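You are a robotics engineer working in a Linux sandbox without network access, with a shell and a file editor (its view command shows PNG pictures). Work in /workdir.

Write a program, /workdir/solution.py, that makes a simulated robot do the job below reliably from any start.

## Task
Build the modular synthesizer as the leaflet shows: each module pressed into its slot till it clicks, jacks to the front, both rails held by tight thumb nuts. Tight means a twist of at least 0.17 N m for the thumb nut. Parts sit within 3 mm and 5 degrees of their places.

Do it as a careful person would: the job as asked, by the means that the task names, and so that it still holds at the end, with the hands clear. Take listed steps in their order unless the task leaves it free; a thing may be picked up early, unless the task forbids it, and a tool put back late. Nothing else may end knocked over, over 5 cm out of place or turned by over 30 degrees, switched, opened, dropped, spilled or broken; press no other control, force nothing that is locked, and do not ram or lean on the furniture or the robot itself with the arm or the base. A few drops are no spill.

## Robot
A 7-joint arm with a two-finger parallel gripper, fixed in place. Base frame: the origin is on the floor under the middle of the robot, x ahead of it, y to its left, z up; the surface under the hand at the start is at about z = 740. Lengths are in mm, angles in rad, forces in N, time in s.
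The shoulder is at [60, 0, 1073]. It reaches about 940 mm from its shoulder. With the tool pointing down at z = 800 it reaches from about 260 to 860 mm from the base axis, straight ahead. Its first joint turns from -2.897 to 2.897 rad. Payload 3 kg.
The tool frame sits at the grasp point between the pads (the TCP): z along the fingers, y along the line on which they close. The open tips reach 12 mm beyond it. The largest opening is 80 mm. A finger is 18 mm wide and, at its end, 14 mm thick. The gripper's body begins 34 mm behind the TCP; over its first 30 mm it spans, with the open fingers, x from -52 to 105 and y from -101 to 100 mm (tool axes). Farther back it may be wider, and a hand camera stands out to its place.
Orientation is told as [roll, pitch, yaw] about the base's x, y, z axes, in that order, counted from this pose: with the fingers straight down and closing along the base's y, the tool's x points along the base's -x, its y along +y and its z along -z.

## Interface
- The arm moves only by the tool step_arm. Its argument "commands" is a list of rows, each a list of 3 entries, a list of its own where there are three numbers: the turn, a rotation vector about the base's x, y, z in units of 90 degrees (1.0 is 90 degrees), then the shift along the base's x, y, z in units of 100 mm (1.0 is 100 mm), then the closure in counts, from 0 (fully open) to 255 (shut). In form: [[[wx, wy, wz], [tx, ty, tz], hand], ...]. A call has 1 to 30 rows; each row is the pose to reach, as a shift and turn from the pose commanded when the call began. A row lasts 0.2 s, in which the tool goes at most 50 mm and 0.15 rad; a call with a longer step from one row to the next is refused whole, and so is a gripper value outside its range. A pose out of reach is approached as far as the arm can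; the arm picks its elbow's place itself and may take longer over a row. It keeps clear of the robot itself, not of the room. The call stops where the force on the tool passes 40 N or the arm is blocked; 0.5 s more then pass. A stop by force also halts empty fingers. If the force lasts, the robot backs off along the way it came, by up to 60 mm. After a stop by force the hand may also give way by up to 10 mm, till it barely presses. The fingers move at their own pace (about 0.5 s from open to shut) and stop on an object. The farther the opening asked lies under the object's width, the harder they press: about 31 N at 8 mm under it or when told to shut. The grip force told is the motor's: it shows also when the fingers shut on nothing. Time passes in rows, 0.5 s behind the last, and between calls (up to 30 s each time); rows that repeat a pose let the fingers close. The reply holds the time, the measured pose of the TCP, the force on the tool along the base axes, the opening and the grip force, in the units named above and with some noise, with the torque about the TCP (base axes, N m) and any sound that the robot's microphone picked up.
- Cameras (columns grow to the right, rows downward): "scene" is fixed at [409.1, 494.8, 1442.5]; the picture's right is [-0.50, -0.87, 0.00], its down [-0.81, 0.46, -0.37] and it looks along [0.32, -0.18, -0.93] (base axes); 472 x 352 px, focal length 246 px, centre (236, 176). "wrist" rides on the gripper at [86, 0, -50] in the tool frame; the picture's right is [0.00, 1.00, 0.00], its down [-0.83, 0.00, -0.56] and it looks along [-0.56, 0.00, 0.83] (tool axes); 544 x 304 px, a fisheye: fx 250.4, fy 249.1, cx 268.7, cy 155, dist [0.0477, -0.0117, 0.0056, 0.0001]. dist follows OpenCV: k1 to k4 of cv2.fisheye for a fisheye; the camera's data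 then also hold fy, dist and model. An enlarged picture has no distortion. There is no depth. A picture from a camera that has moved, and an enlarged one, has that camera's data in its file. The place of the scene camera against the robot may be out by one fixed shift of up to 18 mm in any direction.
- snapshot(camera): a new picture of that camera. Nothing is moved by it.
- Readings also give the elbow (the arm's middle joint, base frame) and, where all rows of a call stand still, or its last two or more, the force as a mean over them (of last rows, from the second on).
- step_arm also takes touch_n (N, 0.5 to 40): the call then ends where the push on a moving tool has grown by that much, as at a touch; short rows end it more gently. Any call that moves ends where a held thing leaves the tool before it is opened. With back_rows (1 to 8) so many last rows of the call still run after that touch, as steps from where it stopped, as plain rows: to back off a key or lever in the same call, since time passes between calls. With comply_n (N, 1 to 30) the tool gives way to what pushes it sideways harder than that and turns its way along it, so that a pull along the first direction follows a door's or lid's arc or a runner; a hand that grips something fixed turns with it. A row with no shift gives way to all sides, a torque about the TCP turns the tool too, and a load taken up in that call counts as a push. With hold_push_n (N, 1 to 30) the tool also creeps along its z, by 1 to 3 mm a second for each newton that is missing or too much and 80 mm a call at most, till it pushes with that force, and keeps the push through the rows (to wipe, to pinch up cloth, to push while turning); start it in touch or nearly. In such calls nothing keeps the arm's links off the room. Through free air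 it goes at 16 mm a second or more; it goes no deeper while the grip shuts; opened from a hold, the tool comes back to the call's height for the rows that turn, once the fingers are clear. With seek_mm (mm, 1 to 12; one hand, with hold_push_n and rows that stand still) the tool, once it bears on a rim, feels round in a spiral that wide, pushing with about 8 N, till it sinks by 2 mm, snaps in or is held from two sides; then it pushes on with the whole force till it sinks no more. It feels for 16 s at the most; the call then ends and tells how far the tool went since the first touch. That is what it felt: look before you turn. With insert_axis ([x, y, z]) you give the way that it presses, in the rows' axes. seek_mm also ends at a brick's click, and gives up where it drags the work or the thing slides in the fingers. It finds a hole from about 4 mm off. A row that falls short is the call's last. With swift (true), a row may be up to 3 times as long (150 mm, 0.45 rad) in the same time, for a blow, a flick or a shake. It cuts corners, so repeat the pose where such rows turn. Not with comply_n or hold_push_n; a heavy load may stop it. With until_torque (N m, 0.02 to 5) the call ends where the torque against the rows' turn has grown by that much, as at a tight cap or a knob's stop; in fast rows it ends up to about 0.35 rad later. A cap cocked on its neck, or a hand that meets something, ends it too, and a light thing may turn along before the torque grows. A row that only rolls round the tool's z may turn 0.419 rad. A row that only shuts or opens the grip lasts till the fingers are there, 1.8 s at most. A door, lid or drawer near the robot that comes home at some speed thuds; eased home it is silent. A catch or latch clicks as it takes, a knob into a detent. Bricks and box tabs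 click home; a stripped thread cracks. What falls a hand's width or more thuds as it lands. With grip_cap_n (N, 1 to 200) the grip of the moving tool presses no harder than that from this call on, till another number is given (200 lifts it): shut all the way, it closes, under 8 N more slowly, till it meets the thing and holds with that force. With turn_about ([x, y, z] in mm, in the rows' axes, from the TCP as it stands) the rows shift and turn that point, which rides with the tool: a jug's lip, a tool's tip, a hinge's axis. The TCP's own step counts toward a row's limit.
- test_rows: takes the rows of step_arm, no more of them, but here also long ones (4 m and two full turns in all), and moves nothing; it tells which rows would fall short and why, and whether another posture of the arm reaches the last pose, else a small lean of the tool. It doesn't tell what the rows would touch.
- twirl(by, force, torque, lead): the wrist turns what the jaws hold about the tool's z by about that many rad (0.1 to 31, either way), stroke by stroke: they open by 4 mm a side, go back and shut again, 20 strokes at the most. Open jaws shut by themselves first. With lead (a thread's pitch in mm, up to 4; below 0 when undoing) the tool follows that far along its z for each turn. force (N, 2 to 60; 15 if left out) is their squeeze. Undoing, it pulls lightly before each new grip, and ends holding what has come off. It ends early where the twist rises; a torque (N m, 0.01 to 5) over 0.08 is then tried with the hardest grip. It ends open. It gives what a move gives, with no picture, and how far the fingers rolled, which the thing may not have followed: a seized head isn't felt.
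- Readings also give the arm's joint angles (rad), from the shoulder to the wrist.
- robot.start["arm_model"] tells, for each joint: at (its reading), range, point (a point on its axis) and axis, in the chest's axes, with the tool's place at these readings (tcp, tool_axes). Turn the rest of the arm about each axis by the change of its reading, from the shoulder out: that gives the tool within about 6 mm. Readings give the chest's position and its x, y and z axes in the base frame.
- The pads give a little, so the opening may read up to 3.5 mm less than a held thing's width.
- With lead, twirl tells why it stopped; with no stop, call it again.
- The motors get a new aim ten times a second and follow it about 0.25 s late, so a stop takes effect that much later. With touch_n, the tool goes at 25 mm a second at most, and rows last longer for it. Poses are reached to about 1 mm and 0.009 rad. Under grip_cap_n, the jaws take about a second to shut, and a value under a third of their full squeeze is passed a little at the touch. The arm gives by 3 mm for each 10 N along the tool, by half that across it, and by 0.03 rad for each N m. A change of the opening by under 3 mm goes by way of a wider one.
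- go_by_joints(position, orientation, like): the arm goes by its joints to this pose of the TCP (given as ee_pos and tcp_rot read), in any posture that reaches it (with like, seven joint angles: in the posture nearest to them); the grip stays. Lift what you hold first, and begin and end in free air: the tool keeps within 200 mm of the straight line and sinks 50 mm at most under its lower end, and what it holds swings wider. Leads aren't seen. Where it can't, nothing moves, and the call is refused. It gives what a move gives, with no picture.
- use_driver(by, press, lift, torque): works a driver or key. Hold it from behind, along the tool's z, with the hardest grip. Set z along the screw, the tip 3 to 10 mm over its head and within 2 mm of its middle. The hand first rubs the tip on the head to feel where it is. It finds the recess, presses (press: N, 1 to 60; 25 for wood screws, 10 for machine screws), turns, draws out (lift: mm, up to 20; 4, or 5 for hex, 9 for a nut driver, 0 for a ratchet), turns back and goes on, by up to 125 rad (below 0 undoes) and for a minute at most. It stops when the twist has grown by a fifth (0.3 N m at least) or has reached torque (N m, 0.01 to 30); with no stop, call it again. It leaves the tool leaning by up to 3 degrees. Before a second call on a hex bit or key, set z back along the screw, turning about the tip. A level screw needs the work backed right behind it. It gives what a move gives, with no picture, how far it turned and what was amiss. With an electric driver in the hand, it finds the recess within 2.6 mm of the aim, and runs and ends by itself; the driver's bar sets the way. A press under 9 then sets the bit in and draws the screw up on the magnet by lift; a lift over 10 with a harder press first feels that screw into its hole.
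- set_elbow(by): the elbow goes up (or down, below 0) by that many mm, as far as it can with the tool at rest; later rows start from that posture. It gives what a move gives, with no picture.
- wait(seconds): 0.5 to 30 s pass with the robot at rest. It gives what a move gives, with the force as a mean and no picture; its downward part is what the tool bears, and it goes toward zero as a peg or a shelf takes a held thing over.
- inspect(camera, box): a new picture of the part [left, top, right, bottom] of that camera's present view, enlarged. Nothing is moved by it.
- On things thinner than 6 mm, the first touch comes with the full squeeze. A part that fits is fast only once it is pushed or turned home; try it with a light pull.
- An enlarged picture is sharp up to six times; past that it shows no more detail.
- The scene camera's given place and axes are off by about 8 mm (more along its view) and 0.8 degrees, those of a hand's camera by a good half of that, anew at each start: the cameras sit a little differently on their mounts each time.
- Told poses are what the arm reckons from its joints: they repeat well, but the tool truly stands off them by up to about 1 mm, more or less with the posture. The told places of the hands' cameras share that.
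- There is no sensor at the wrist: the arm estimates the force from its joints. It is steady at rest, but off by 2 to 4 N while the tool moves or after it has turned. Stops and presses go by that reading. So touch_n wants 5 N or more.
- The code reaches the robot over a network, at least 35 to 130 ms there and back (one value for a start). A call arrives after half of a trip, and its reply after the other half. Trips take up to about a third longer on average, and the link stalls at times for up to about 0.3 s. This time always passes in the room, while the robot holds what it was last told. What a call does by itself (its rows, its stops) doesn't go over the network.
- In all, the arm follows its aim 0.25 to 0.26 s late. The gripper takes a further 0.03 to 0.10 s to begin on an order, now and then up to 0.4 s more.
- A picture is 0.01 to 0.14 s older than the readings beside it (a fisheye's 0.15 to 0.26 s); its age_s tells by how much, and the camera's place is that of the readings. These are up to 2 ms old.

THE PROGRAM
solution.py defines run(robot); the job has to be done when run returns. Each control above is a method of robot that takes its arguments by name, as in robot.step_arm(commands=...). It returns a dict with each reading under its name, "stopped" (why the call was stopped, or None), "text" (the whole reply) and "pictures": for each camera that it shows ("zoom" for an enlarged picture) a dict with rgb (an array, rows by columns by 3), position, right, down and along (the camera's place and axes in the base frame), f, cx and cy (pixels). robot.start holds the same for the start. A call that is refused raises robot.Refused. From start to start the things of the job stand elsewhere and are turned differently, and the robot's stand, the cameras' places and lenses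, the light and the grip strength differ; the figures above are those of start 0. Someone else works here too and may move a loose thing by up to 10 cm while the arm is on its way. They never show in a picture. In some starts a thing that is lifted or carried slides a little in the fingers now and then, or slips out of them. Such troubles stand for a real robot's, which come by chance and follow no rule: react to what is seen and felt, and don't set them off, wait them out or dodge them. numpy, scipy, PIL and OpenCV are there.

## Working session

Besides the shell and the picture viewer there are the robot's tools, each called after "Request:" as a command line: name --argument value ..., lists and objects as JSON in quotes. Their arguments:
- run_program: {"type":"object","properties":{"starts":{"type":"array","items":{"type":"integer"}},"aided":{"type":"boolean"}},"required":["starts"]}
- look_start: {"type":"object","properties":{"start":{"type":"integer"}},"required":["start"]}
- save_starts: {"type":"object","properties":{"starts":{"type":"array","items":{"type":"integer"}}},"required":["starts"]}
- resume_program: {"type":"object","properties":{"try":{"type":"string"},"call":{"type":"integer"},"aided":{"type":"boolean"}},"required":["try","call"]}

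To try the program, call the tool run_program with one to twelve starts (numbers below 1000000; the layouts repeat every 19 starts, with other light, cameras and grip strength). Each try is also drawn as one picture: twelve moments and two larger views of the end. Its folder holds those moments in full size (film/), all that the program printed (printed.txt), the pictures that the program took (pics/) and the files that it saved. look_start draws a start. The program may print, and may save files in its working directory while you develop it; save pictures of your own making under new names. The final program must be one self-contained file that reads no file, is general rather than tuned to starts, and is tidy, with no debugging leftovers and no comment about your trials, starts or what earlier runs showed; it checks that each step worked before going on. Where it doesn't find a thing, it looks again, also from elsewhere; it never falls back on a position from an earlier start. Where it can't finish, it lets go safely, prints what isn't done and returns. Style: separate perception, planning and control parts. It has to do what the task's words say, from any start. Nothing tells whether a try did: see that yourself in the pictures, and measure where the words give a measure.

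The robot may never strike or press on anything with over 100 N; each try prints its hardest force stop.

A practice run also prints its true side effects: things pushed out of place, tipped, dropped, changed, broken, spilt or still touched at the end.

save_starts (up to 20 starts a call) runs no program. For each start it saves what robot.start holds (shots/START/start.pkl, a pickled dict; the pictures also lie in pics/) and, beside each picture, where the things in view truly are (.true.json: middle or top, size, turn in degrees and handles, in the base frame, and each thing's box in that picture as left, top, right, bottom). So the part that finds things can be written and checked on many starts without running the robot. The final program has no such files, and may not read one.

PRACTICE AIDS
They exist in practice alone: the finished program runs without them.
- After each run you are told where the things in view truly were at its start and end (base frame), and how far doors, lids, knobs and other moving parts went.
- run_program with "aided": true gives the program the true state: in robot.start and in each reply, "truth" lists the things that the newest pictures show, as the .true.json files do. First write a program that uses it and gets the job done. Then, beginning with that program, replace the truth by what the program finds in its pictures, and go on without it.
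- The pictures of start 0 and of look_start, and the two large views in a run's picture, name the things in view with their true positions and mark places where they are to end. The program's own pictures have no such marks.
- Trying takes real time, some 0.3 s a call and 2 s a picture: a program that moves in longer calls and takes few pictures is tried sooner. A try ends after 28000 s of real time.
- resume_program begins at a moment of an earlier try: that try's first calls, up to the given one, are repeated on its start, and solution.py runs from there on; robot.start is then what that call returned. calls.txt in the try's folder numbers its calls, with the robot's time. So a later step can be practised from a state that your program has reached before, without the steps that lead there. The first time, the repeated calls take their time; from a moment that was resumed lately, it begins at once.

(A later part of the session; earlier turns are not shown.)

```bash
cd /workdir && cat src/00_head.py src/50_control.py
```

```text
"""Builds the modular synthesizer: six modules, two rails and four thumb nuts.

Perception fits edge models of the parts to pictures of the wrist camera, planning chooses grips
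and ways that keep the hand clear, and control drives the arm. The job, at the end, runs the
steps in order, checks each of them and looks again when one goes wrong.

Lengths are in mm and angles in rad; poses are 4 x 4 matrices, in the base frame unless told otherwise.
"""


# ======================================================================== control

class Setback(Exception):
    """A step went wrong in a way that looking again and trying anew may mend; it uses up so many tries."""

    def __init__(self, message, tries=1):
        super().__init__(message)
        self.tries = tries


class Arm:
    """The robot's motions, senses and wrist camera."""

    MOST_ROWS = 22

    def __init__(self, robot):
        self.robot, self.reading = robot, robot.start
        self.aim, self.opening, self.holding = self.tool, self.gap, False
        self.mount, self.sounds = np.eye(4), set()
        view = View(robot.start["pictures"]["wrist"], self.tool, self.gap, self.mount)
        self.camera = inverse(self.tool) @ view.told
        middle, half = view.size // 2, view.size.min() // 2 - 5
        self.field = [int(edge) for edge in (*(middle - half), *(middle + half))]

    @property
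    def tool(self):
        return pose(self.reading["ee_pos"], Rotation.from_euler("xyz", self.reading["tcp_rot"]).as_matrix() @ DOWN)

    @property
    def gap(self):
        return min(self.reading["finger_gap"], WIDEST_GAP)

    def row(self, shift=(0, 0, 0), rotation=(0, 0, 0), opening=None):
        closure = round(255 * (1 - (self.opening if opening is None else opening) / WIDEST_GAP))
        return [(np.array(rotation) / (np.pi / 2)).tolist(), (np.array(shift) / 100).tolist(), max(int(closure), 0)]

    def rows_to(self, tools):
        aim = self.aim
        return [self.row(tool[:3, 3] - aim[:3, 3], turn_vector(tool[:3, :3] @ aim[:3, :3].T)) for tool in tools]

    def read(self, reading, goal=None):
        """Takes in the reply to a call that was to end at the goal, or wherever it felt its way to."""
        self.reading, stopped = reading, reading["stopped"] or ""
        if "row's line" in stopped and goal is not None:
            way = unit(goal[:3, 3] - self.aim[:3, 3])
            self.aim = shifted(goal, way * (way @ (self.tool[:3, 3] - goal[:3, 3])))
        else:
            self.aim = self.tool if stopped or goal is None else goal
        for heard in re.findall(r"heard:(.*)", reading["text"]):
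            self.sounds.update(re.findall(r"\w+", heard))
        logged(reading)  #DEV
        if self.holding and (self.gap < 3 or "left the tool" in stopped):
            self.holding = False
            raise Setback("the part has slipped out of the fingers")

    def call(self, control, **arguments):
        try:
            return getattr(self.robot, control)(**arguments)
        except self.robot.Refused as refusal:
            raise Setback(f"the robot refused: {refusal}") from refusal

    def step(self, rows, goal, **options):
        self.read(self.call("step_arm", commands=rows, **options), goal)
        if self.reading["stopped"] and "touch_n" not in options:
            raise Setback(f"the arm was {self.reading['stopped']}")

    def is_at(self, goal, within):
        miss = inverse(goal) @ self.tool
        return length(miss[:3, 3]) < within and length(turn_vector(miss[:3, :3])) < within / 100

    def follow(self, waypoints, stride=45):
        """Goes through the waypoints in free air and checks that it got there."""
        for within in (1.8, 4):
            legs = [(a, b) for a, b in zip([self.aim] + waypoints, waypoints) if not np.allclose(a, b)]
            tools = [tool for start, end in legs for tool in between(start, end, stride) + [end]]
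            for first in range(0, len(tools), self.MOST_ROWS):
                batch = tools[first:first + self.MOST_ROWS]
                self.step(self.rows_to(batch), batch[-1])
            if self.is_at(waypoints[-1], within):
                return
            if length(np.array(self.reading["contact_force"])) > 12:
                raise Setback("the hand met something on its way")
            note("RESYNC", diff(self.tool, self.aim))  #DEV
            self.aim, waypoints = self.tool, waypoints[-1:]
        raise Setback("the arm fell short of its aim")

    def feel(self, goal, force):
        """Creeps toward the goal; tells whether that much force stopped it."""
        stride = max(4.0, length(goal[:3, 3] - self.aim[:3, 3]) / self.MOST_ROWS)
        self.step(self.rows_to(between(self.aim, goal, stride)), goal, touch_n=force)
        return bool(self.reading["stopped"])

    def seek(self):
        """Bears down lightly and feels round until the held thing sinks."""
        self.read(self.call("step_arm", commands=[self.row()] * 3, hold_push_n=6, seek_mm=6, insert_axis=[0, 0, -1]))

    def push(self, depth):
        """Aims that much deeper than what the hand is touching, and eases off again."""
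        self.step([self.row(-Z * depth * share) for share in (0.25, 0.5, 0.75, 1, 1, 1, 1, 0.5, 0, 0)], self.aim)

    def set_fingers(self, opening, **options):
        self.opening, self.holding = opening, False
        self.step([self.row()] * 2, self.aim, **options)

    def grasp(self, width):
        """Shuts the fingers; tells whether they hold something of about that width."""
        self.set_fingers(0, grip_cap_n=200)
        self.holding = abs(self.gap - width) < max(3, 0.1 * width)
        return self.holding

    def can_reach(self, *goals):
        tools = [self.aim]
        for goal in goals:
            tools += between(tools[-1], goal, 250, 0.8)
        try:
            return "fall short" not in self.robot.test_rows(commands=self.rows_to(tools[1:]))["text"]
        except self.robot.Refused:
            return False

    def look(self, wide=False):
        if wide:
            picture = self.call("snapshot", camera="wrist")["pictures"]["wrist"]
        else:
            picture = self.call("inspect", camera="wrist", box=self.field)["pictures"]["zoom"]
        keep(picture, self)  #DEV
        return View(picture, self.tool, self.gap, self.mount)

    def stroke(self, angle, sink):
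        """Shuts the fingers, turns clockwise while sinking, opens them and turns back."""
        shares = np.linspace(0, 1, int(np.ceil(angle / 0.35)) + 1)
        rows = [self.row(-Z * sink * share, -Z * angle * share, 0) for share in [*shares, 1]]
        rows += [self.row(-Z * sink, -Z * angle * share) for share in shares[::-1]]
        self.step(rows, shifted(self.aim, -Z * sink), grip_cap_n=NUT_GRIP)

    def twist(self, torque):
        """Turns what is between the fingers clockwise; tells whether the twist rose to the torque."""
        self.read(self.call("twirl", by=1.0, force=NUT_GRIP, torque=torque, lead=THREAD_PITCH))
        self.opening = self.gap
        return "rose to the torque" in self.reading["text"]
```

```bash
cd /workdir && cp solution.py dev/final_c.py && diff dev/final_b.py dev/final_c.py; ls runs | tail -5
```

```text
1131c1131,1132
<     The part meets the case at depth over that place, passes through the poses way_in, and is let go at release."""
---
>     The part meets the case at depth over that place, passes through the poses way_in, and is let go at release.
>     The open fingers then move to both sides by jog, so that an end left on top of a stud drops over it."""
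1136a1138
>     jog: float = 0.0
1148c1150
<     return Seat("rail", frame, STUD_TOP - CHEEK_TOP, 9.0)
---
>     return Seat("rail", frame, STUD_TOP - CHEEK_TOP, 9.0, jog=5.0)
1633c1635,1636
<     def let_go(self, play):
---
>     def let_go(self, play, jog=0.0):
>         arm = self.arm
1637,1638c1640,1643
<         self.arm.set_fingers(self.arm.gap + play)
<         self.arm.follow([self.arm.aim @ pose(-Z * 26)], 12)
---
>         arm.set_fingers(arm.gap + play)
>         if jog:
>             arm.follow([arm.aim @ pose(Y * jog * side) for side in (1, -1, 0)], 2)
>         arm.follow([arm.aim @ pose(-Z * 26)], 12)
1667c1672
<                 return self.let_go(5)
---
>                 return self.let_go(5, seat.jog)
043_start120
043_start121
043_start122
044_start117
045_start117
```

Request:
run_program --starts '[123,124,125,126,127,128]' --aided false

```text
start 123: the program ran to its end; ended at 817 s after 431 calls; force stops 0; side effects: none; picture: runs/046_start123/film.png
truly, at the start (base frame, mm): clamp rail middle [556.0, 160.0, 766.0], turned -90.0 degrees; clamp rail middle [508.0, 160.0, 766.0], turned -90.0 degrees; oscillator module middle [630.0, -105.0, 786.0], turned -90.0 degrees; noise module middle [630.0, 490.0, 786.0], turned -90.0 degrees; filter module middle [630.0, 425.0, 786.0], turned -90.0 degrees; envelope module middle [630.0, 360.0, 786.0], turned -90.0 degrees; delay module middle [630.0, -170.0, 786.0], turned -90.0 degrees; output module middle [630.0, -40.0, 786.0], turned -90.0 degrees; thumb nut middle [745.0, 430.0, 760.0], turned -90.0 degrees; thumb nut middle [745.0, 360.0, 760.0], turned -90.0 degrees; thumb nut middle [758.0, -55.0, 760.0], turned 32.0 degrees; thumb nut middle [751.0, -123.0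, 760.0], turned 53.0 degrees; grey kit board middle [630.0, 160.0, 753.0], turned -90.0 degrees; module case middle [682.0, 160.0, 790.0], turned -90.0 degrees
truly, at the end (base frame, mm): clamp rail middle [748.0, 160.0, 811.0], turned -90.0 degrees; clamp rail middle [615.0, 160.0, 811.0], turned -90.0 degrees; oscillator module middle [681.0, 257.0, 794.0], turned -90.0 degrees; noise module middle [681.0, 218.0, 794.0], turned -90.0 degrees; filter module middle [681.0, 179.0, 794.0], turned -90.0 degrees; envelope module middle [681.0, 140.0, 794.0], turned -90.0 degrees; delay module middle [681.0, 101.0, 794.0], turned -90.0 degrees; output module middle [681.0, 62.0, 794.0], turned -90.0 degrees; thumb nut middle [615.0, 288.0, 821.0], turned -113.0 degrees; thumb nut middle [747.0, 288.0, 821.0], turned -113.0 degrees; thumb nut middle [747.0, 32.0, 821.0], turned 8.0 degrees; thumb nut middle [615.0, 32.0, 821.0], turned 27.0 degrees; module case middle [681.0, 160.0, 790.0], turned -90.0 degrees; grey kit board middle [630.0, 160.0, 753.0], turned -90.0 degrees; synthesizer leaflet middle [905.0, 110.0, 873.0], turned -94.0 degrees
The synthesizer is built.

start 124: the program ran to its end; ended at 846 s after 435 calls; force stops 0; side effects: none; picture: runs/046_start124/film.png
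truly, at the start (base frame, mm): clamp rail middle [556.0, 160.0, 766.0], turned -90.0 degrees; clamp rail middle [508.0, 160.0, 766.0], turned -90.0 degrees; oscillator module middle [630.0, -105.0, 786.0], turned -90.0 degrees; noise module middle [630.0, 490.0, 786.0], turned -90.0 degrees; filter module middle [630.0, 425.0, 786.0], turned -90.0 degrees; envelope module middle [630.0, 360.0, 786.0], turned -90.0 degrees; delay module middle [630.0, -170.0, 786.0], turned -90.0 degrees; output module middle [630.0, -40.0, 786.0], turned -90.0 degrees; thumb nut middle [745.0, 430.0, 760.0], turned -90.0 degrees; thumb nut middle [745.0, 360.0, 760.0], turned -90.0 degrees; thumb nut middle [745.0, -40.0, 760.0], turned -90.0 degrees; thumb nut middle [762.0, -96.0, 760.0], turned 60.0 degrees; module case middle [682.0, 160.0, 790.0], turned -90.0 degrees; grey kit board middle [630.0, 160.0, 753.0], turned -90.0 degrees
truly, at the end (base frame, mm): clamp rail middle [747.0, 159.0, 811.0], turned -90.0 degrees; clamp rail middle [616.0, 159.0, 811.0], turned -90.0 degrees; oscillator module middle [681.0, 257.0, 794.0], turned -90.0 degrees; noise module middle [681.0, 218.0, 794.0], turned -90.0 degrees; filter module middle [681.0, 179.0, 794.0], turned -90.0 degrees; envelope module middle [681.0, 140.0, 794.0], turned -90.0 degrees; delay module middle [681.0, 101.0, 794.0], turned -90.0 degrees; output module middle [681.0, 62.0, 794.0], turned -90.0 degrees; thumb nut middle [615.0, 288.0, 821.0], turned -116.0 degrees; thumb nut middle [747.0, 287.0, 821.0], turned -133.0 degrees; thumb nut middle [747.0, 31.0, 821.0], turned -117.0 degrees; thumb nut middle [615.0, 32.0, 821.0], turned 34.0 degrees; module case middle [681.0, 159.0, 790.0], turned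 -90.0 degrees; grey kit board middle [630.0, 160.0, 753.0], turned -90.0 degrees; synthesizer leaflet middle [896.0, 120.0, 873.0], turned -89.0 degrees
The synthesizer is built.

start 125: the program ran to its end; ended at 860 s after 469 calls; force stops 0; side effects: none; picture: runs/046_start125/film.png
truly, at the start (base frame, mm): clamp rail middle [556.0, 210.0, 766.0], turned -90.0 degrees; clamp rail middle [508.0, 210.0, 766.0], turned -90.0 degrees; oscillator module middle [630.0, -55.0, 786.0], turned -90.0 degrees; noise module middle [630.0, 540.0, 786.0], turned -90.0 degrees; filter module middle [630.0, 475.0, 786.0], turned -90.0 degrees; envelope module middle [630.0, 410.0, 786.0], turned -90.0 degrees; delay module middle [630.0, -120.0, 786.0], turned -90.0 degrees; output module middle [630.0, 10.0, 786.0], turned -90.0 degrees; thumb nut middle [735.0, 463.0, 760.0], turned -120.0 degrees; thumb nut middle [745.0, 410.0, 760.0], turned -90.0 degrees; thumb nut middle [739.0, 28.0, 760.0], turned 129.0 degrees; thumb nut middle [745.0, -60.0, 760.0], turned -90.0 degrees; grey kit board middle [630.0, 210.0, 753.0], turned -90.0 degrees; module case middle [682.0, 210.0, 790.0], turned -90.0 degrees
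truly, at the end (base frame, mm): clamp rail middle [748.0, 209.0, 811.0], turned -90.0 degrees; clamp rail middle [616.0, 210.0, 811.0], turned -90.0 degrees; oscillator module middle [682.0, 307.0, 794.0], turned -90.0 degrees; noise module middle [682.0, 268.0, 794.0], turned -91.0 degrees; filter module middle [682.0, 229.0, 794.0], turned -90.0 degrees; envelope module middle [681.0, 190.0, 794.0], turned -90.0 degrees; delay module middle [681.0, 151.0, 794.0], turned -90.0 degrees; output module middle [681.0, 112.0, 794.0], turned -90.0 degrees; thumb nut middle [748.0, 337.0, 821.0], turned -152.0 degrees; thumb nut middle [616.0, 338.0, 821.0], turned -121.0 degrees; thumb nut middle [747.0, 81.0, 821.0], turned 96.0 degrees; thumb nut middle [615.0, 82.0, 821.0], turned -121.0 degrees; module case middle [681.0, 209.0, 790.0], turned -90.0 degrees; grey kit board middle [630.0, 210.0, 753.0], turned -90.0 degrees; synthesizer leaflet middle [918.0, 216.0, 873.0], turned -89.0 degrees
delay module: the delay has been moved
The synthesizer is built.

start 126: the program ran to its end; ended at 858 s after 432 calls; force stops 0; side effects: none; picture: runs/046_start126/film.png
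truly, at the start (base frame, mm): clamp rail middle [506.0, 210.0, 766.0], turned -90.0 degrees; clamp rail middle [458.0, 210.0, 766.0], turned -90.0 degrees; oscillator module middle [580.0, -55.0, 786.0], turned -90.0 degrees; noise module middle [580.0, 540.0, 786.0], turned -90.0 degrees; filter module middle [580.0, 475.0, 786.0], turned -90.0 degrees; envelope module middle [580.0, 410.0, 786.0], turned -90.0 degrees; delay module middle [580.0, -120.0, 786.0], turned -90.0 degrees; output module middle [572.0, 18.0, 786.0], turned -103.0 degrees; thumb nut middle [695.0, 480.0, 760.0], turned -90.0 degrees; thumb nut middle [703.0, 426.0, 760.0], turned 177.0 degrees; thumb nut middle [711.0, 2.0, 760.0], turned -102.0 degrees; thumb nut middle [695.0, -60.0, 760.0], turned -90.0 degrees; grey kit board middle [580.0, 210.0, 753.0], turned -90.0 degrees; module case middle [632.0, 210.0, 790.0], turned -90.0 degrees
truly, at the end (base frame, mm): clamp rail middle [697.0, 209.0, 811.0], turned -90.0 degrees; clamp rail middle [566.0, 210.0, 811.0], turned -90.0 degrees; oscillator module middle [631.0, 307.0, 794.0], turned -90.0 degrees; noise module middle [631.0, 268.0, 794.0], turned -90.0 degrees; filter module middle [631.0, 229.0, 794.0], turned -90.0 degrees; envelope module middle [631.0, 190.0, 794.0], turned -90.0 degrees; delay module middle [631.0, 151.0, 794.0], turned -91.0 degrees; output module middle [631.0, 112.0, 794.0], turned -90.0 degrees; thumb nut middle [565.0, 337.0, 821.0], turned -121.0 degrees; thumb nut middle [697.0, 337.0, 821.0], turned 147.0 degrees; thumb nut middle [697.0, 81.0, 821.0], turned -134.0 degrees; thumb nut middle [565.0, 81.0, 821.0], turned -117.0 degrees; module case middle [631.0, 209.0, 790.0], turned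 -90.0 degrees; grey kit board middle [580.0, 210.0, 753.0], turned -90.0 degrees; synthesizer leaflet middle [868.0, 296.0, 873.0], turned -92.0 degrees
The synthesizer is built.

start 127: the program ran to its end; ended at 983 s after 522 calls; force stops 0; side effects: none; picture: runs/046_start127/film.png
truly, at the start (base frame, mm): clamp rail middle [506.0, 160.0, 766.0], turned -90.0 degrees; clamp rail middle [458.0, 160.0, 766.0], turned -90.0 degrees; oscillator module middle [580.0, -105.0, 786.0], turned -90.0 degrees; noise module middle [580.0, 490.0, 786.0], turned -90.0 degrees; filter module middle [580.0, 425.0, 786.0], turned -90.0 degrees; envelope module middle [580.0, 360.0, 786.0], turned -90.0 degrees; delay module middle [580.0, -170.0, 786.0], turned -90.0 degrees; output module middle [580.0, -40.0, 786.0], turned -90.0 degrees; thumb nut middle [704.0, 438.0, 760.0], turned 37.0 degrees; thumb nut middle [706.0, 356.0, 760.0], turned 4.0 degrees; thumb nut middle [695.0, -40.0, 760.0], turned -90.0 degrees; thumb nut middle [695.0, -110.0, 760.0], turned -90.0 degrees; module case middle [632.0, 160.0, 790.0], turned -90.0 degrees; grey kit board middle [580.0, 160.0, 753.0], turned -90.0 degrees
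truly, at the end (base frame, mm): clamp rail middle [698.0, 159.0, 811.0], turned -90.0 degrees; clamp rail middle [566.0, 160.0, 811.0], turned -90.0 degrees; oscillator module middle [632.0, 257.0, 794.0], turned -90.0 degrees; noise module middle [632.0, 218.0, 794.0], turned -90.0 degrees; filter module middle [632.0, 179.0, 794.0], turned -91.0 degrees; envelope module middle [632.0, 140.0, 794.0], turned -90.0 degrees; delay module middle [631.0, 101.0, 794.0], turned -90.0 degrees; output module middle [631.0, 62.0, 794.0], turned -90.0 degrees; thumb nut middle [698.0, 287.0, 821.0], turned 7.0 degrees; thumb nut middle [566.0, 288.0, 821.0], turned -46.0 degrees; thumb nut middle [697.0, 31.0, 821.0], turned -121.0 degrees; thumb nut middle [565.0, 32.0, 821.0], turned -121.0 degrees; module case middle [632.0, 160.0, 790.0], turned -90.0 degrees; grey kit board middle [580.0, 160.0, 753.0], turned -90.0 degrees; synthesizer leaflet middle [865.0, 154.0, 873.0], turned -94.0 degrees
noise module: the part has slipped out of the fingers
back left nut: the nut has been moved
The synthesizer is built.

start 128: the program ran to its end; ended at 844 s after 453 calls; force stops 0; side effects: none; picture: runs/046_start128/film.png
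truly, at the start (base frame, mm): clamp rail middle [506.0, 260.0, 766.0], turned -90.0 degrees; clamp rail middle [458.0, 260.0, 766.0], turned -90.0 degrees; oscillator module middle [580.0, -5.0, 786.0], turned -90.0 degrees; noise module middle [580.0, 590.0, 786.0], turned -90.0 degrees; filter module middle [580.0, 525.0, 786.0], turned -90.0 degrees; envelope module middle [580.0, 460.0, 786.0], turned -90.0 degrees; delay module middle [580.0, -70.0, 786.0], turned -90.0 degrees; output module middle [580.0, 60.0, 786.0], turned -90.0 degrees; thumb nut middle [707.0, 524.0, 760.0], turned 155.0 degrees; thumb nut middle [695.0, 460.0, 760.0], turned -90.0 degrees; thumb nut middle [695.0, 60.0, 760.0], turned -90.0 degrees; thumb nut middle [695.0, -10.0, 760.0], turned -90.0 degrees; grey kit board middle [580.0, 260.0, 753.0], turned -90.0 degrees; module case middle [632.0, 260.0, 790.0], turned -90.0 degrees
truly, at the end (base frame, mm): clamp rail middle [697.0, 259.0, 811.0], turned -90.0 degrees; clamp rail middle [565.0, 259.0, 811.0], turned -90.0 degrees; oscillator module middle [631.0, 357.0, 794.0], turned -90.0 degrees; noise module middle [631.0, 318.0, 794.0], turned -90.0 degrees; filter module middle [631.0, 279.0, 794.0], turned -90.0 degrees; envelope module middle [631.0, 240.0, 794.0], turned -90.0 degrees; delay module middle [631.0, 201.0, 794.0], turned -90.0 degrees; output module middle [631.0, 162.0, 794.0], turned -90.0 degrees; thumb nut middle [565.0, 387.0, 821.0], turned 139.0 degrees; thumb nut middle [697.0, 387.0, 821.0], turned -116.0 degrees; thumb nut middle [696.0, 131.0, 821.0], turned -116.0 degrees; thumb nut middle [564.0, 131.0, 821.0], turned -133.0 degrees; module case middle [631.0, 259.0, 790.0], turned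 -90.0 degrees; grey kit board middle [580.0, 260.0, 753.0], turned -90.0 degrees; synthesizer leaflet middle [866.0, 320.0, 873.0], turned -87.0 degrees
noise module: the noise has been moved
The synthesizer is built.
```

View /workdir/runs/046_start127/film.png

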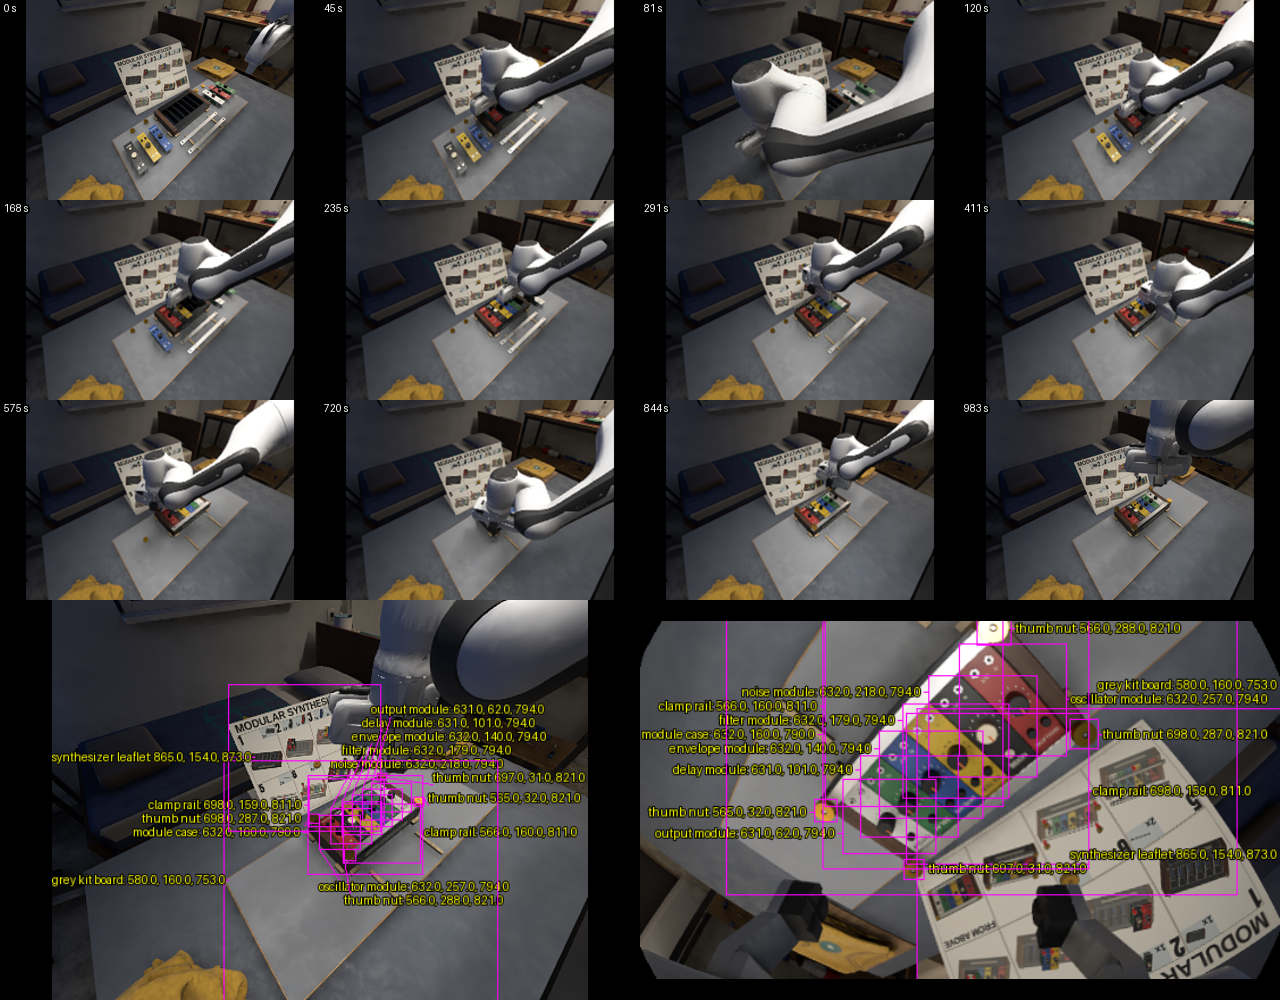

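```bash
cd /workdir && ls runs/046_start127 runs/046_start127/film && grep -n -i "twirl" runs/046_start127/calls.txt | cut -c1-300
```

```text
runs/046_start127:
calls.txt
film
film.png
pics
printed.txt
solution.py

runs/046_start127/film:
00_0s.png
01_45s.png
02_81s.png
03_120s.png
04_168s.png
05_235s.png
06_291s.png
07_411s.png
08_575s.png
09_720s.png
10_844s.png
11_983s.png
375:375 587.1 s twirl
425:425 720.4 s twirl
467:467 844.1 s twirl
508:508 965.5 s twirl
```

Request:
run_program --starts '[129,130,131,132,133,134]' --aided false

```text
start 129: the program ran to its end; ended at 859 s after 459 calls; force stops 0; side effects: none; picture: runs/047_start129/film.png
truly, at the start (base frame, mm): clamp rail middle [556.0, 110.0, 766.0], turned -90.0 degrees; clamp rail middle [508.0, 110.0, 766.0], turned -90.0 degrees; oscillator module middle [630.0, -155.0, 786.0], turned -90.0 degrees; noise module middle [630.0, 440.0, 786.0], turned -90.0 degrees; filter module middle [630.0, 375.0, 786.0], turned -90.0 degrees; envelope module middle [630.0, 310.0, 786.0], turned -90.0 degrees; delay module middle [630.0, -220.0, 786.0], turned -90.0 degrees; output module middle [630.0, -90.0, 786.0], turned -90.0 degrees; thumb nut middle [760.0, 364.0, 760.0], turned -29.0 degrees; thumb nut middle [765.0, 297.0, 760.0], turned -55.0 degrees; thumb nut middle [745.0, -90.0, 760.0], turned -90.0 degrees; thumb nut middle [745.0, -160.0, 760.0], turned -90.0 degrees; grey kit board middle [630.0, 110.0, 753.0], turned -90.0 degrees; module case middle [682.0, 110.0, 790.0], turned -90.0 degrees
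truly, at the end (base frame, mm): clamp rail middle [748.0, 110.0, 811.0], turned -90.0 degrees; clamp rail middle [616.0, 110.0, 811.0], turned -90.0 degrees; oscillator module middle [682.0, 207.0, 794.0], turned -90.0 degrees; noise module middle [682.0, 168.0, 794.0], turned -90.0 degrees; filter module middle [682.0, 129.0, 794.0], turned -90.0 degrees; envelope module middle [682.0, 90.0, 794.0], turned -90.0 degrees; delay module middle [681.0, 51.0, 794.0], turned -90.0 degrees; output module middle [681.0, 12.0, 794.0], turned -90.0 degrees; thumb nut middle [616.0, 238.0, 821.0], turned -52.0 degrees; thumb nut middle [748.0, 238.0, 821.0], turned -81.0 degrees; thumb nut middle [747.0, -18.0, 821.0], turned -119.0 degrees; thumb nut middle [615.0, -18.0, 821.0], turned -116.0 degrees; module case middle [682.0, 110.0, 790.0], turned -90.0 degrees; grey kit board middle [630.0, 110.0, 753.0], turned -90.0 degrees; synthesizer leaflet middle [920.0, 131.0, 873.0], turned -92.0 degrees
front left nut: the part has slipped out of the fingers
The synthesizer is built.

start 130: the program ran to its end; ended at 837 s after 456 calls; force stops 0; side effects: none; picture: runs/047_start130/film.png
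truly, at the start (base frame, mm): clamp rail middle [606.0, 110.0, 766.0], turned -90.0 degrees; clamp rail middle [558.0, 110.0, 766.0], turned -90.0 degrees; oscillator module middle [680.0, -155.0, 786.0], turned -90.0 degrees; noise module middle [680.0, 440.0, 786.0], turned -90.0 degrees; filter module middle [680.0, 375.0, 786.0], turned -90.0 degrees; envelope module middle [680.0, 310.0, 786.0], turned -90.0 degrees; delay module middle [680.0, -220.0, 786.0], turned -90.0 degrees; output module middle [680.0, -90.0, 786.0], turned -90.0 degrees; thumb nut middle [811.0, 366.0, 760.0], turned -90.0 degrees; thumb nut middle [795.0, 310.0, 760.0], turned -90.0 degrees; thumb nut middle [795.0, -90.0, 760.0], turned -90.0 degrees; thumb nut middle [795.0, -160.0, 760.0], turned -90.0 degrees; grey kit board middle [680.0, 110.0, 753.0], turned -90.0 degrees; module case middle [732.0, 110.0, 790.0], turned -90.0 degrees
truly, at the end (base frame, mm): clamp rail middle [796.0, 109.0, 811.0], turned -90.0 degrees; clamp rail middle [664.0, 109.0, 811.0], turned -90.0 degrees; oscillator module middle [730.0, 207.0, 794.0], turned -90.0 degrees; noise module middle [730.0, 168.0, 794.0], turned -90.0 degrees; filter module middle [730.0, 129.0, 794.0], turned -90.0 degrees; envelope module middle [730.0, 90.0, 794.0], turned -90.0 degrees; delay module middle [730.0, 51.0, 794.0], turned -90.0 degrees; output module middle [730.0, 12.0, 794.0], turned -90.0 degrees; thumb nut middle [664.0, 237.0, 821.0], turned -120.0 degrees; thumb nut middle [796.0, 237.0, 821.0], turned -118.0 degrees; thumb nut middle [796.0, -19.0, 821.0], turned -119.0 degrees; thumb nut middle [664.0, -19.0, 821.0], turned -136.0 degrees; module case middle [730.0, 109.0, 790.0], turned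 -90.0 degrees; grey kit board middle [679.0, 110.0, 753.0], turned -90.0 degrees; synthesizer leaflet middle [958.0, 49.0, 873.0], turned -86.0 degrees
noise module: the noise does not sit right between the fingers
The synthesizer is built.

start 131: the program ran to its end; ended at 976 s after 521 calls; force stops 0; side effects: none; picture: runs/047_start131/film.png
truly, at the start (base frame, mm): clamp rail middle [506.0, 210.0, 766.0], turned -90.0 degrees; clamp rail middle [458.0, 210.0, 766.0], turned -90.0 degrees; oscillator module middle [580.0, -55.0, 786.0], turned -90.0 degrees; noise module middle [580.0, 540.0, 786.0], turned -90.0 degrees; filter module middle [580.0, 475.0, 786.0], turned -90.0 degrees; envelope module middle [580.0, 410.0, 786.0], turned -90.0 degrees; delay module middle [580.0, -120.0, 786.0], turned -90.0 degrees; output module middle [580.0, 10.0, 786.0], turned -90.0 degrees; thumb nut middle [695.0, 480.0, 760.0], turned -90.0 degrees; thumb nut middle [695.0, 410.0, 760.0], turned -90.0 degrees; thumb nut middle [701.0, 27.0, 760.0], turned -125.0 degrees; thumb nut middle [712.0, -51.0, 760.0], turned 76.0 degrees
truly, at the end (base frame, mm): clamp rail middle [696.0, 209.0, 811.0], turned -90.0 degrees; clamp rail middle [564.0, 209.0, 811.0], turned -90.0 degrees; oscillator module middle [630.0, 306.0, 794.0], turned -90.0 degrees; noise module middle [630.0, 267.0, 794.0], turned -90.0 degrees; filter module middle [630.0, 228.0, 794.0], turned -90.0 degrees; envelope module middle [630.0, 189.0, 794.0], turned -90.0 degrees; delay module middle [630.0, 150.0, 794.0], turned -90.0 degrees; output module middle [630.0, 111.0, 794.0], turned -90.0 degrees; thumb nut middle [564.0, 337.0, 821.0], turned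 -118.0 degrees; thumb nut middle [696.0, 337.0, 821.0], turned -119.0 degrees; thumb nut middle [564.0, 81.0, 821.0], turned -154.0 degrees; thumb nut middle [696.0, 81.0, 821.0], turned 47.0 degrees; module case middle [630.0, 209.0, 790.0], turned -90.0 degrees; grey kit board middle [579.0, 210.0, 753.0], turned -90.0 degrees; synthesizer leaflet middle [849.0, 178.0, 873.0], turned -91.0 degrees
filter module: the part has slipped out of the fingers
output module: the output has been moved
The synthesizer is built.

start 132: the program ran to its end; ended at 837 s after 434 calls; force stops 0; side effects: none; picture: runs/047_start132/film.png
truly, at the start (base frame, mm): clamp rail middle [556.0, 110.0, 766.0], turned -90.0 degrees; clamp rail middle [508.0, 110.0, 766.0], turned -90.0 degrees; oscillator module middle [630.0, -155.0, 786.0], turned -90.0 degrees; noise module middle [630.0, 440.0, 786.0], turned -90.0 degrees; filter module middle [630.0, 375.0, 786.0], turned -90.0 degrees; envelope module middle [630.0, 310.0, 786.0], turned -90.0 degrees; delay module middle [614.0, -232.0, 786.0], turned 68.0 degrees; output module middle [630.0, -90.0, 786.0], turned -90.0 degrees; thumb nut middle [745.0, 380.0, 760.0], turned -90.0 degrees; thumb nut middle [745.0, 310.0, 760.0], turned -90.0 degrees; thumb nut middle [745.0, -90.0, 760.0], turned -90.0 degrees; thumb nut middle [745.0, -160.0, 760.0], turned -90.0 degrees; yellow t-shirt middle [600.0, 644.0, 775.0], its own corners (two of the hem, then the upper outer ends) [[595.0, 563.0, 742.0], [577.0, 639.0, 741.0], [698.0, 660.0, 741.0], [527.0, 583.0, 743.0]], the middle of its top edge [652.0, 736.0, 742.0], 17% lying open; grey kit board middle [630.0, 110.0, 753.0], turned -90.0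 degrees; module case middle [682.0, 110.0, 790.0], turned -90.0 degrees
truly, at the end (base frame, mm): clamp rail middle [748.0, 109.0, 811.0], turned -90.0 degrees; clamp rail middle [616.0, 110.0, 811.0], turned -90.0 degrees; oscillator module middle [682.0, 207.0, 794.0], turned -90.0 degrees; noise module middle [682.0, 168.0, 794.0], turned -90.0 degrees; filter module middle [682.0, 129.0, 794.0], turned -90.0 degrees; envelope module middle [682.0, 90.0, 794.0], turned -90.0 degrees; delay module middle [681.0, 51.0, 794.0], turned -90.0 degrees; output module middle [681.0, 12.0, 794.0], turned -90.0 degrees; thumb nut middle [616.0, 238.0, 821.0], turned -117.0 degrees; thumb nut middle [748.0, 237.0, 821.0], turned -115.0 degrees; thumb nut middle [747.0, -19.0, 821.0], turned -116.0 degrees; thumb nut middle [615.0, -18.0, 821.0], turned -117.0 degrees; module case middle [682.0, 110.0, 790.0], turned -90.0 degrees; grey kit board middle [630.0, 110.0, 753.0], turned -90.0 degrees; synthesizer leaflet middle [901.0, 37.0, 873.0], turned -91.0 degrees
The synthesizer is built.

start 133: the program ran to its end; ended at 838 s after 453 calls; force stops 0; side effects: none; picture: runs/047_start133/film.png
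truly, at the start (base frame, mm): clamp rail middle [556.0, 110.0, 766.0], turned -90.0 degrees; clamp rail middle [508.0, 110.0, 766.0], turned -90.0 degrees; oscillator module middle [630.0, -155.0, 786.0], turned -90.0 degrees; noise module middle [630.0, 440.0, 786.0], turned -90.0 degrees; filter module middle [630.0, 375.0, 786.0], turned -90.0 degrees; envelope module middle [630.0, 310.0, 786.0], turned -90.0 degrees; delay module middle [630.0, -220.0, 786.0], turned -90.0 degrees; output module middle [630.0, -90.0, 786.0], turned -90.0 degrees; thumb nut middle [764.0, 391.0, 760.0], turned 8.0 degrees; thumb nut middle [761.0, 329.0, 760.0], turned 139.0 degrees; thumb nut middle [745.0, -90.0, 760.0], turned -90.0 degrees; thumb nut middle [745.0, -160.0, 760.0], turned -90.0 degrees; grey kit board middle [630.0, 110.0, 753.0], turned -90.0 degrees; module case middle [682.0, 110.0, 790.0], turned -90.0 degrees
truly, at the end (base frame, mm): clamp rail middle [747.0, 110.0, 811.0], turned -90.0 degrees; clamp rail middle [615.0, 110.0, 811.0], turned -90.0 degrees; oscillator module middle [681.0, 207.0, 794.0], turned -90.0 degrees; noise module middle [681.0, 168.0, 794.0], turned -90.0 degrees; filter module middle [681.0, 129.0, 794.0], turned -90.0 degrees; envelope module middle [681.0, 90.0, 794.0], turned -90.0 degrees; delay module middle [681.0, 51.0, 794.0], turned -90.0 degrees; output module middle [681.0, 12.0, 794.0], turned -90.0 degrees; thumb nut middle [615.0, 237.0, 821.0], turned 11.0 degrees; thumb nut middle [747.0, 237.0, 821.0], turned 110.0 degrees; thumb nut middle [747.0, -19.0, 821.0], turned -122.0 degrees; thumb nut middle [615.0, -19.0, 821.0], turned -121.0 degrees; module case middle [681.0, 109.0, 790.0], turned -90.0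 degrees; grey kit board middle [630.0, 110.0, 753.0], turned -90.0 degrees; synthesizer leaflet middle [901.0, 107.0, 873.0], turned -89.0 degrees
front left nut: the nut has been moved
The synthesizer is built.

start 134: the program ran to its end; ended at 1013 s after 586 calls; force stops 0; side effects: none; picture: runs/047_start134/film.png
truly, at the start (base frame, mm): clamp rail middle [556.0, 210.0, 766.0], turned -90.0 degrees; clamp rail middle [508.0, 210.0, 766.0], turned -90.0 degrees; oscillator module middle [630.0, -55.0, 786.0], turned -90.0 degrees; noise module middle [630.0, 540.0, 786.0], turned -90.0 degrees; filter module middle [630.0, 475.0, 786.0], turned -90.0 degrees; envelope module middle [630.0, 410.0, 786.0], turned -90.0 degrees; delay module middle [630.0, -120.0, 786.0], turned -90.0 degrees; output module middle [630.0, 10.0, 786.0], turned -90.0 degrees; thumb nut middle [745.0, 480.0, 760.0], turned -90.0 degrees; thumb nut middle [745.0, 410.0, 760.0], turned -90.0 degrees; thumb nut middle [745.0, 10.0, 760.0], turned -90.0 degrees; thumb nut middle [729.0, -56.0, 760.0], turned -19.0 degrees
truly, at the end (base frame, mm): clamp rail middle [749.0, 209.0, 811.0], turned -90.0 degrees; clamp rail middle [617.0, 210.0, 811.0], turned -90.0 degrees; oscillator module middle [683.0, 307.0, 794.0], turned -90.0 degrees; noise module middle [682.0, 268.0, 794.0], turned -90.0 degrees; filter module middle [682.0, 229.0, 794.0], turned -90.0 degrees; envelope module middle [682.0, 190.0, 794.0], turned -90.0 degrees; delay module middle [682.0, 151.0, 794.0], turned -90.0 degrees; output module middle [681.0, 112.0, 794.0], turned -90.0 degrees; thumb nut middle [617.0, 338.0, 821.0], turned -129.0 degrees; thumb nut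 middle [749.0, 337.0, 821.0], turned -111.0 degrees; thumb nut middle [747.0, 81.0, 821.0], turned -117.0 degrees; thumb nut middle [615.0, 82.0, 821.0], turned -42.0 degrees; module case middle [682.0, 210.0, 790.0], turned -90.0 degrees; grey kit board middle [630.0, 210.0, 753.0], turned -90.0 degrees; synthesizer leaflet middle [899.0, 205.0, 873.0], turned -90.0 degrees
oscillator module: the part has slipped out of the fingers
front left nut: the part has slipped out of the fingers
front left nut: the part has slipped out of the fingers
front left nut: the nut has been moved
The synthesizer is built.
```

View /workdir/runs/047_start130/film.png

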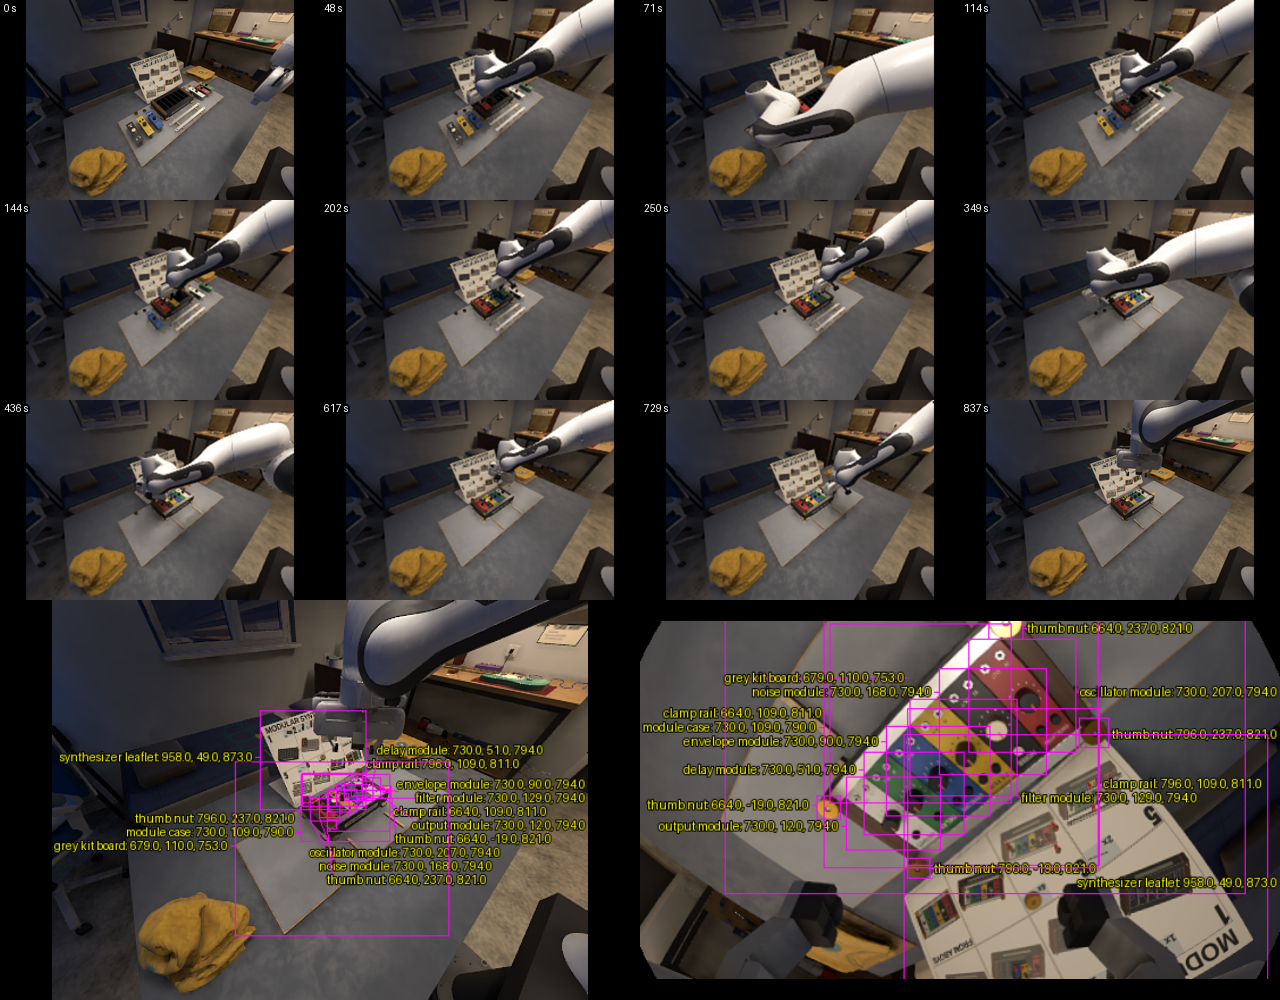

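View /workdir/runs/047_start134/film.png

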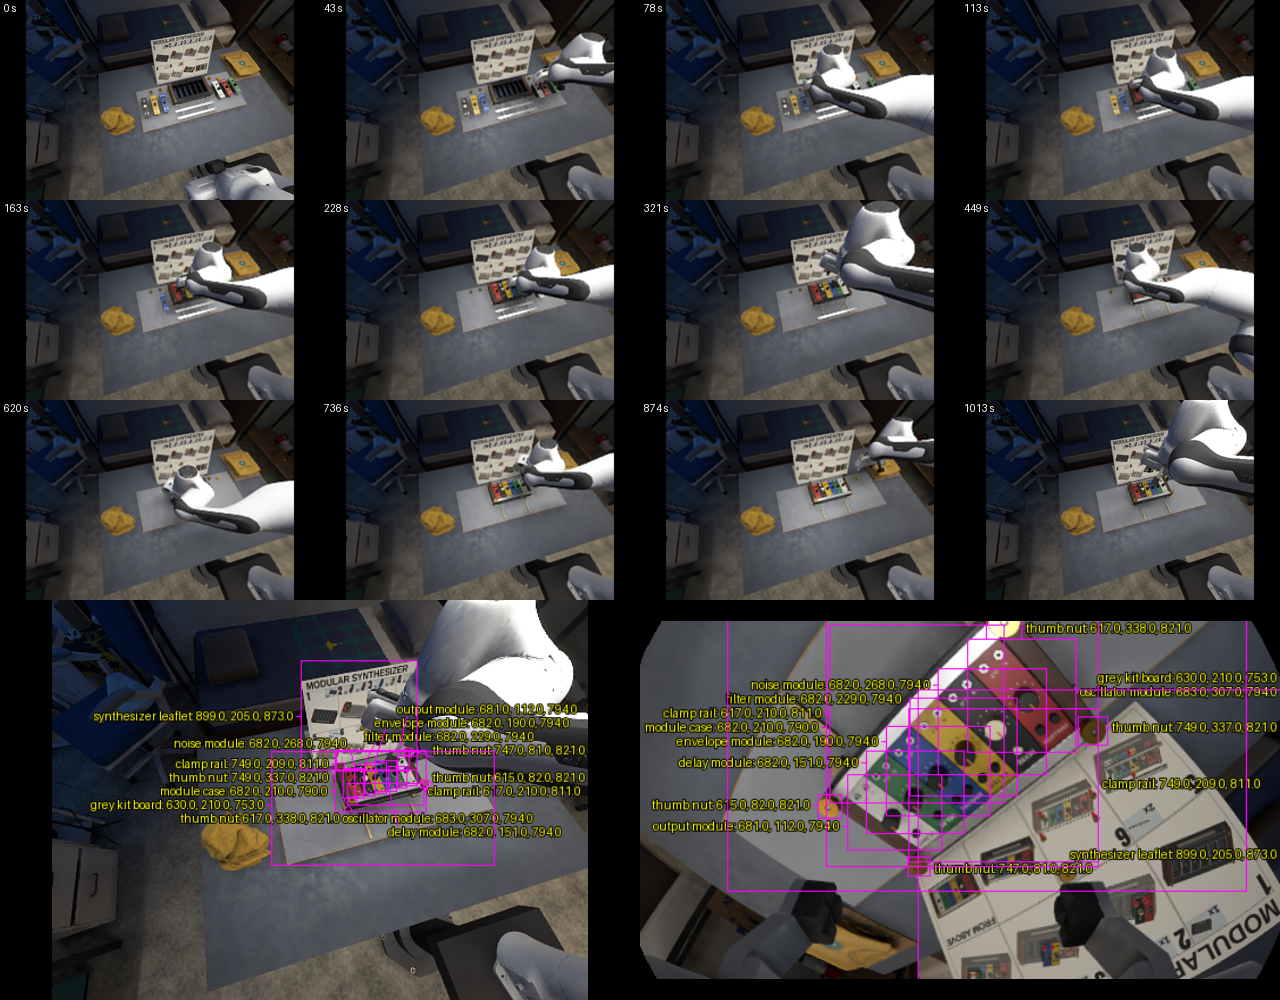

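```bash
cd /workdir && cmp solution.py dev/final_c.py && cmp solution.py runs/047_start134/solution.py && echo same; grep -n -i -E "DEV|truth|open\(|pickle|savez|imwrite|imread|sleep|trial|earlier|debug|TODO|note\(" solution.py; grep -n "print(" solution.py; grep -n -E "^(import|from) |^# ====" solution.py; grep -n -E "TIGHT_TORQUE|LEAFLET_ORDER" solution.py; for d in runs/046_* runs/047_*; do echo "$d: twirls $(grep -c twirl $d/calls.txt) | $(tr '\n' ';' < $d/printed.txt)"; done; ls runs/047_start130/pics | head -30; sed -n 45,100p runs/047_start130/calls.txt
```

```text
same
562:    trials = [[fit(pads, view.tool @ pose(shift), [view], None, (2, 2, 2, 1e-4, 1e-4, 1e-4), (2, 1)) for view in views]
564:    best = max(trials, key=lambda fits: sum(match for _, match in fits))
590:        def residuals(trial):
591:            pinned = [] if pads is None else 10 * (carry(errors(trial)[0], pads) - tcp)
592:            miss = cross(trial)[0] / scale
593:            return np.r_[np.sign(miss) * scale * np.sqrt(np.log1p(miss ** 2)), trial, pinned]
1233:    """Pairs of a grip and a goal at which the hand has room to let the thing go; earlier goals are preferred."""
1874:                print(f"{title}: {trouble}")
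1891:    print("Not done: " + ", ".join(title for title, _ in steps) if steps else "The synthesizer is built.")
9:import contextlib
10:import functools
11:import itertools
12:import re
13:from dataclasses import dataclass, field, replace
15:import cv2
16:import numpy as np
17:from scipy.optimize import least_squares
18:from scipy.spatial.transform import Rotation
20:# ======================================================================== geometry
161:# ======================================================================== the kit and the hand
383:# ======================================================================== perception
1007:# ======================================================================== planning
1309:# ======================================================================== control
1447:# ======================================================================== the job
166:LEAFLET_ORDER = ("oscillator", "noise", "filter", "envelope", "delay", "output")
172:NUT_GRIP, TIGHT_TORQUE = 33, 0.2
174:KIT = {**dict.fromkeys(LEAFLET_ORDER, 1), "rail": 2, "nut": 4}
342:           for name in LEAFLET_ORDER}
878:FINDERS = {"rail": find_rails, "nut": find_nuts, **dict.fromkeys(LEAFLET_ORDER, find_modules)}
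1143:    frame, depth = pose((0, (2.5 - LEAFLET_ORDER.index(name)) * SLOT_PITCH, SLOT_FLOOR)), SLOT_RIM - SLOT_FLOOR
1839:            tight = arm.twist(TIGHT_TORQUE)
1855:        for name in LEAFLET_ORDER:
runs/046_start123: twirls 4 | The synthesizer is built.;
runs/046_start124: twirls 4 | The synthesizer is built.;
runs/046_start125: twirls 4 | delay module: the delay has been moved;The synthesizer is built.;
runs/046_start126: twirls 4 | The synthesizer is built.;
runs/046_start127: twirls 4 | noise module: the part has slipped out of the fingers;back left nut: the nut has been moved;The synthesizer is built.;
runs/046_start128: twirls 4 | noise module: the noise has been moved;The synthesizer is built.;
runs/047_start129: twirls 4 | front left nut: the part has slipped out of the fingers;The synthesizer is built.;
runs/047_start130: twirls 4 | noise module: the noise does not sit right between the fingers;The synthesizer is built.;
runs/047_start131: twirls 4 | filter module: the part has slipped out of the fingers;output module: the output has been moved;The synthesizer is built.;
runs/047_start132: twirls 4 | The synthesizer is built.;
runs/047_start133: twirls 4 | front left nut: the nut has been moved;The synthesizer is built.;
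runs/047_start134: twirls 5 | oscillator module: the part has slipped out of the fingers;front left nut: the part has slipped out of the fingers;front left nut: the part has slipped out of the fingers;front left nut: the nut has been moved;The synthesizer is built.;
000_scene.json
000_scene.png
000_wrist.json
000_wrist.png
003_wrist.json
003_wrist.png
007_zoom.json
007_zoom.png
010_zoom.json
010_zoom.png
013_zoom.json
013_zoom.png
017_zoom.json
017_zoom.png
020_zoom.json
020_zoom.png
023_zoom.json
023_zoom.png
027_zoom.json
027_zoom.png
031_zoom.json
031_zoom.png
038_zoom.json
038_zoom.png
058_zoom.json
058_zoom.png
062_zoom.json
062_zoom.png
066_zoom.json
066_zoom.png
45 58.8 s step_arm
46 60.0 s step_arm
47 61.3 s step_arm
48 61.3 s test_rows
49 62.3 s step_arm
50 62.3 s inspect
51 62.5 s test_rows
52 65.2 s step_arm
53 65.2 s inspect
54 65.6 s test_rows
55 67.9 s step_arm
56 69.0 s step_arm
57 69.1 s inspect
58 71.3 s step_arm
59 72.4 s step_arm
60 73.4 s step_arm
61 75.7 s step_arm
62 77.0 s step_arm
63 77.2 s test_rows
64 78.3 s step_arm
65 78.3 s inspect
66 80.0 s test_rows
67 81.6 s step_arm
68 81.6 s inspect
69 81.7 s test_rows
70 84.0 s step_arm
71 84.1 s inspect
72 84.2 s test_rows
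73 86.3 s step_arm
74 86.3 s inspect
75 87.3 s test_rows
76 88.5 s step_arm
77 90.4 s step_arm
78 90.5 s inspect
79 92.7 s step_arm
80 93.8 s step_arm
81 94.9 s step_arm
82 99.2 s step_arm
83 99.2 s inspect
84 100.3 s step_arm
85 101.2 s step_arm
86 102.2 s step_arm
87 103.2 s step_arm
88 104.4 s step_arm
89 106.3 s step_arm
90 107.2 s step_arm
91 108.6 s step_arm
92 110.5 s step_arm
93 111.7 s step_arm
94 113.7 s step_arm
95 116.2 s step_arm
96 117.6 s step_arm
97 118.9 s step_arm
98 119.0 s test_rows
99 119.9 s step_arm
100 119.9 s inspect
```

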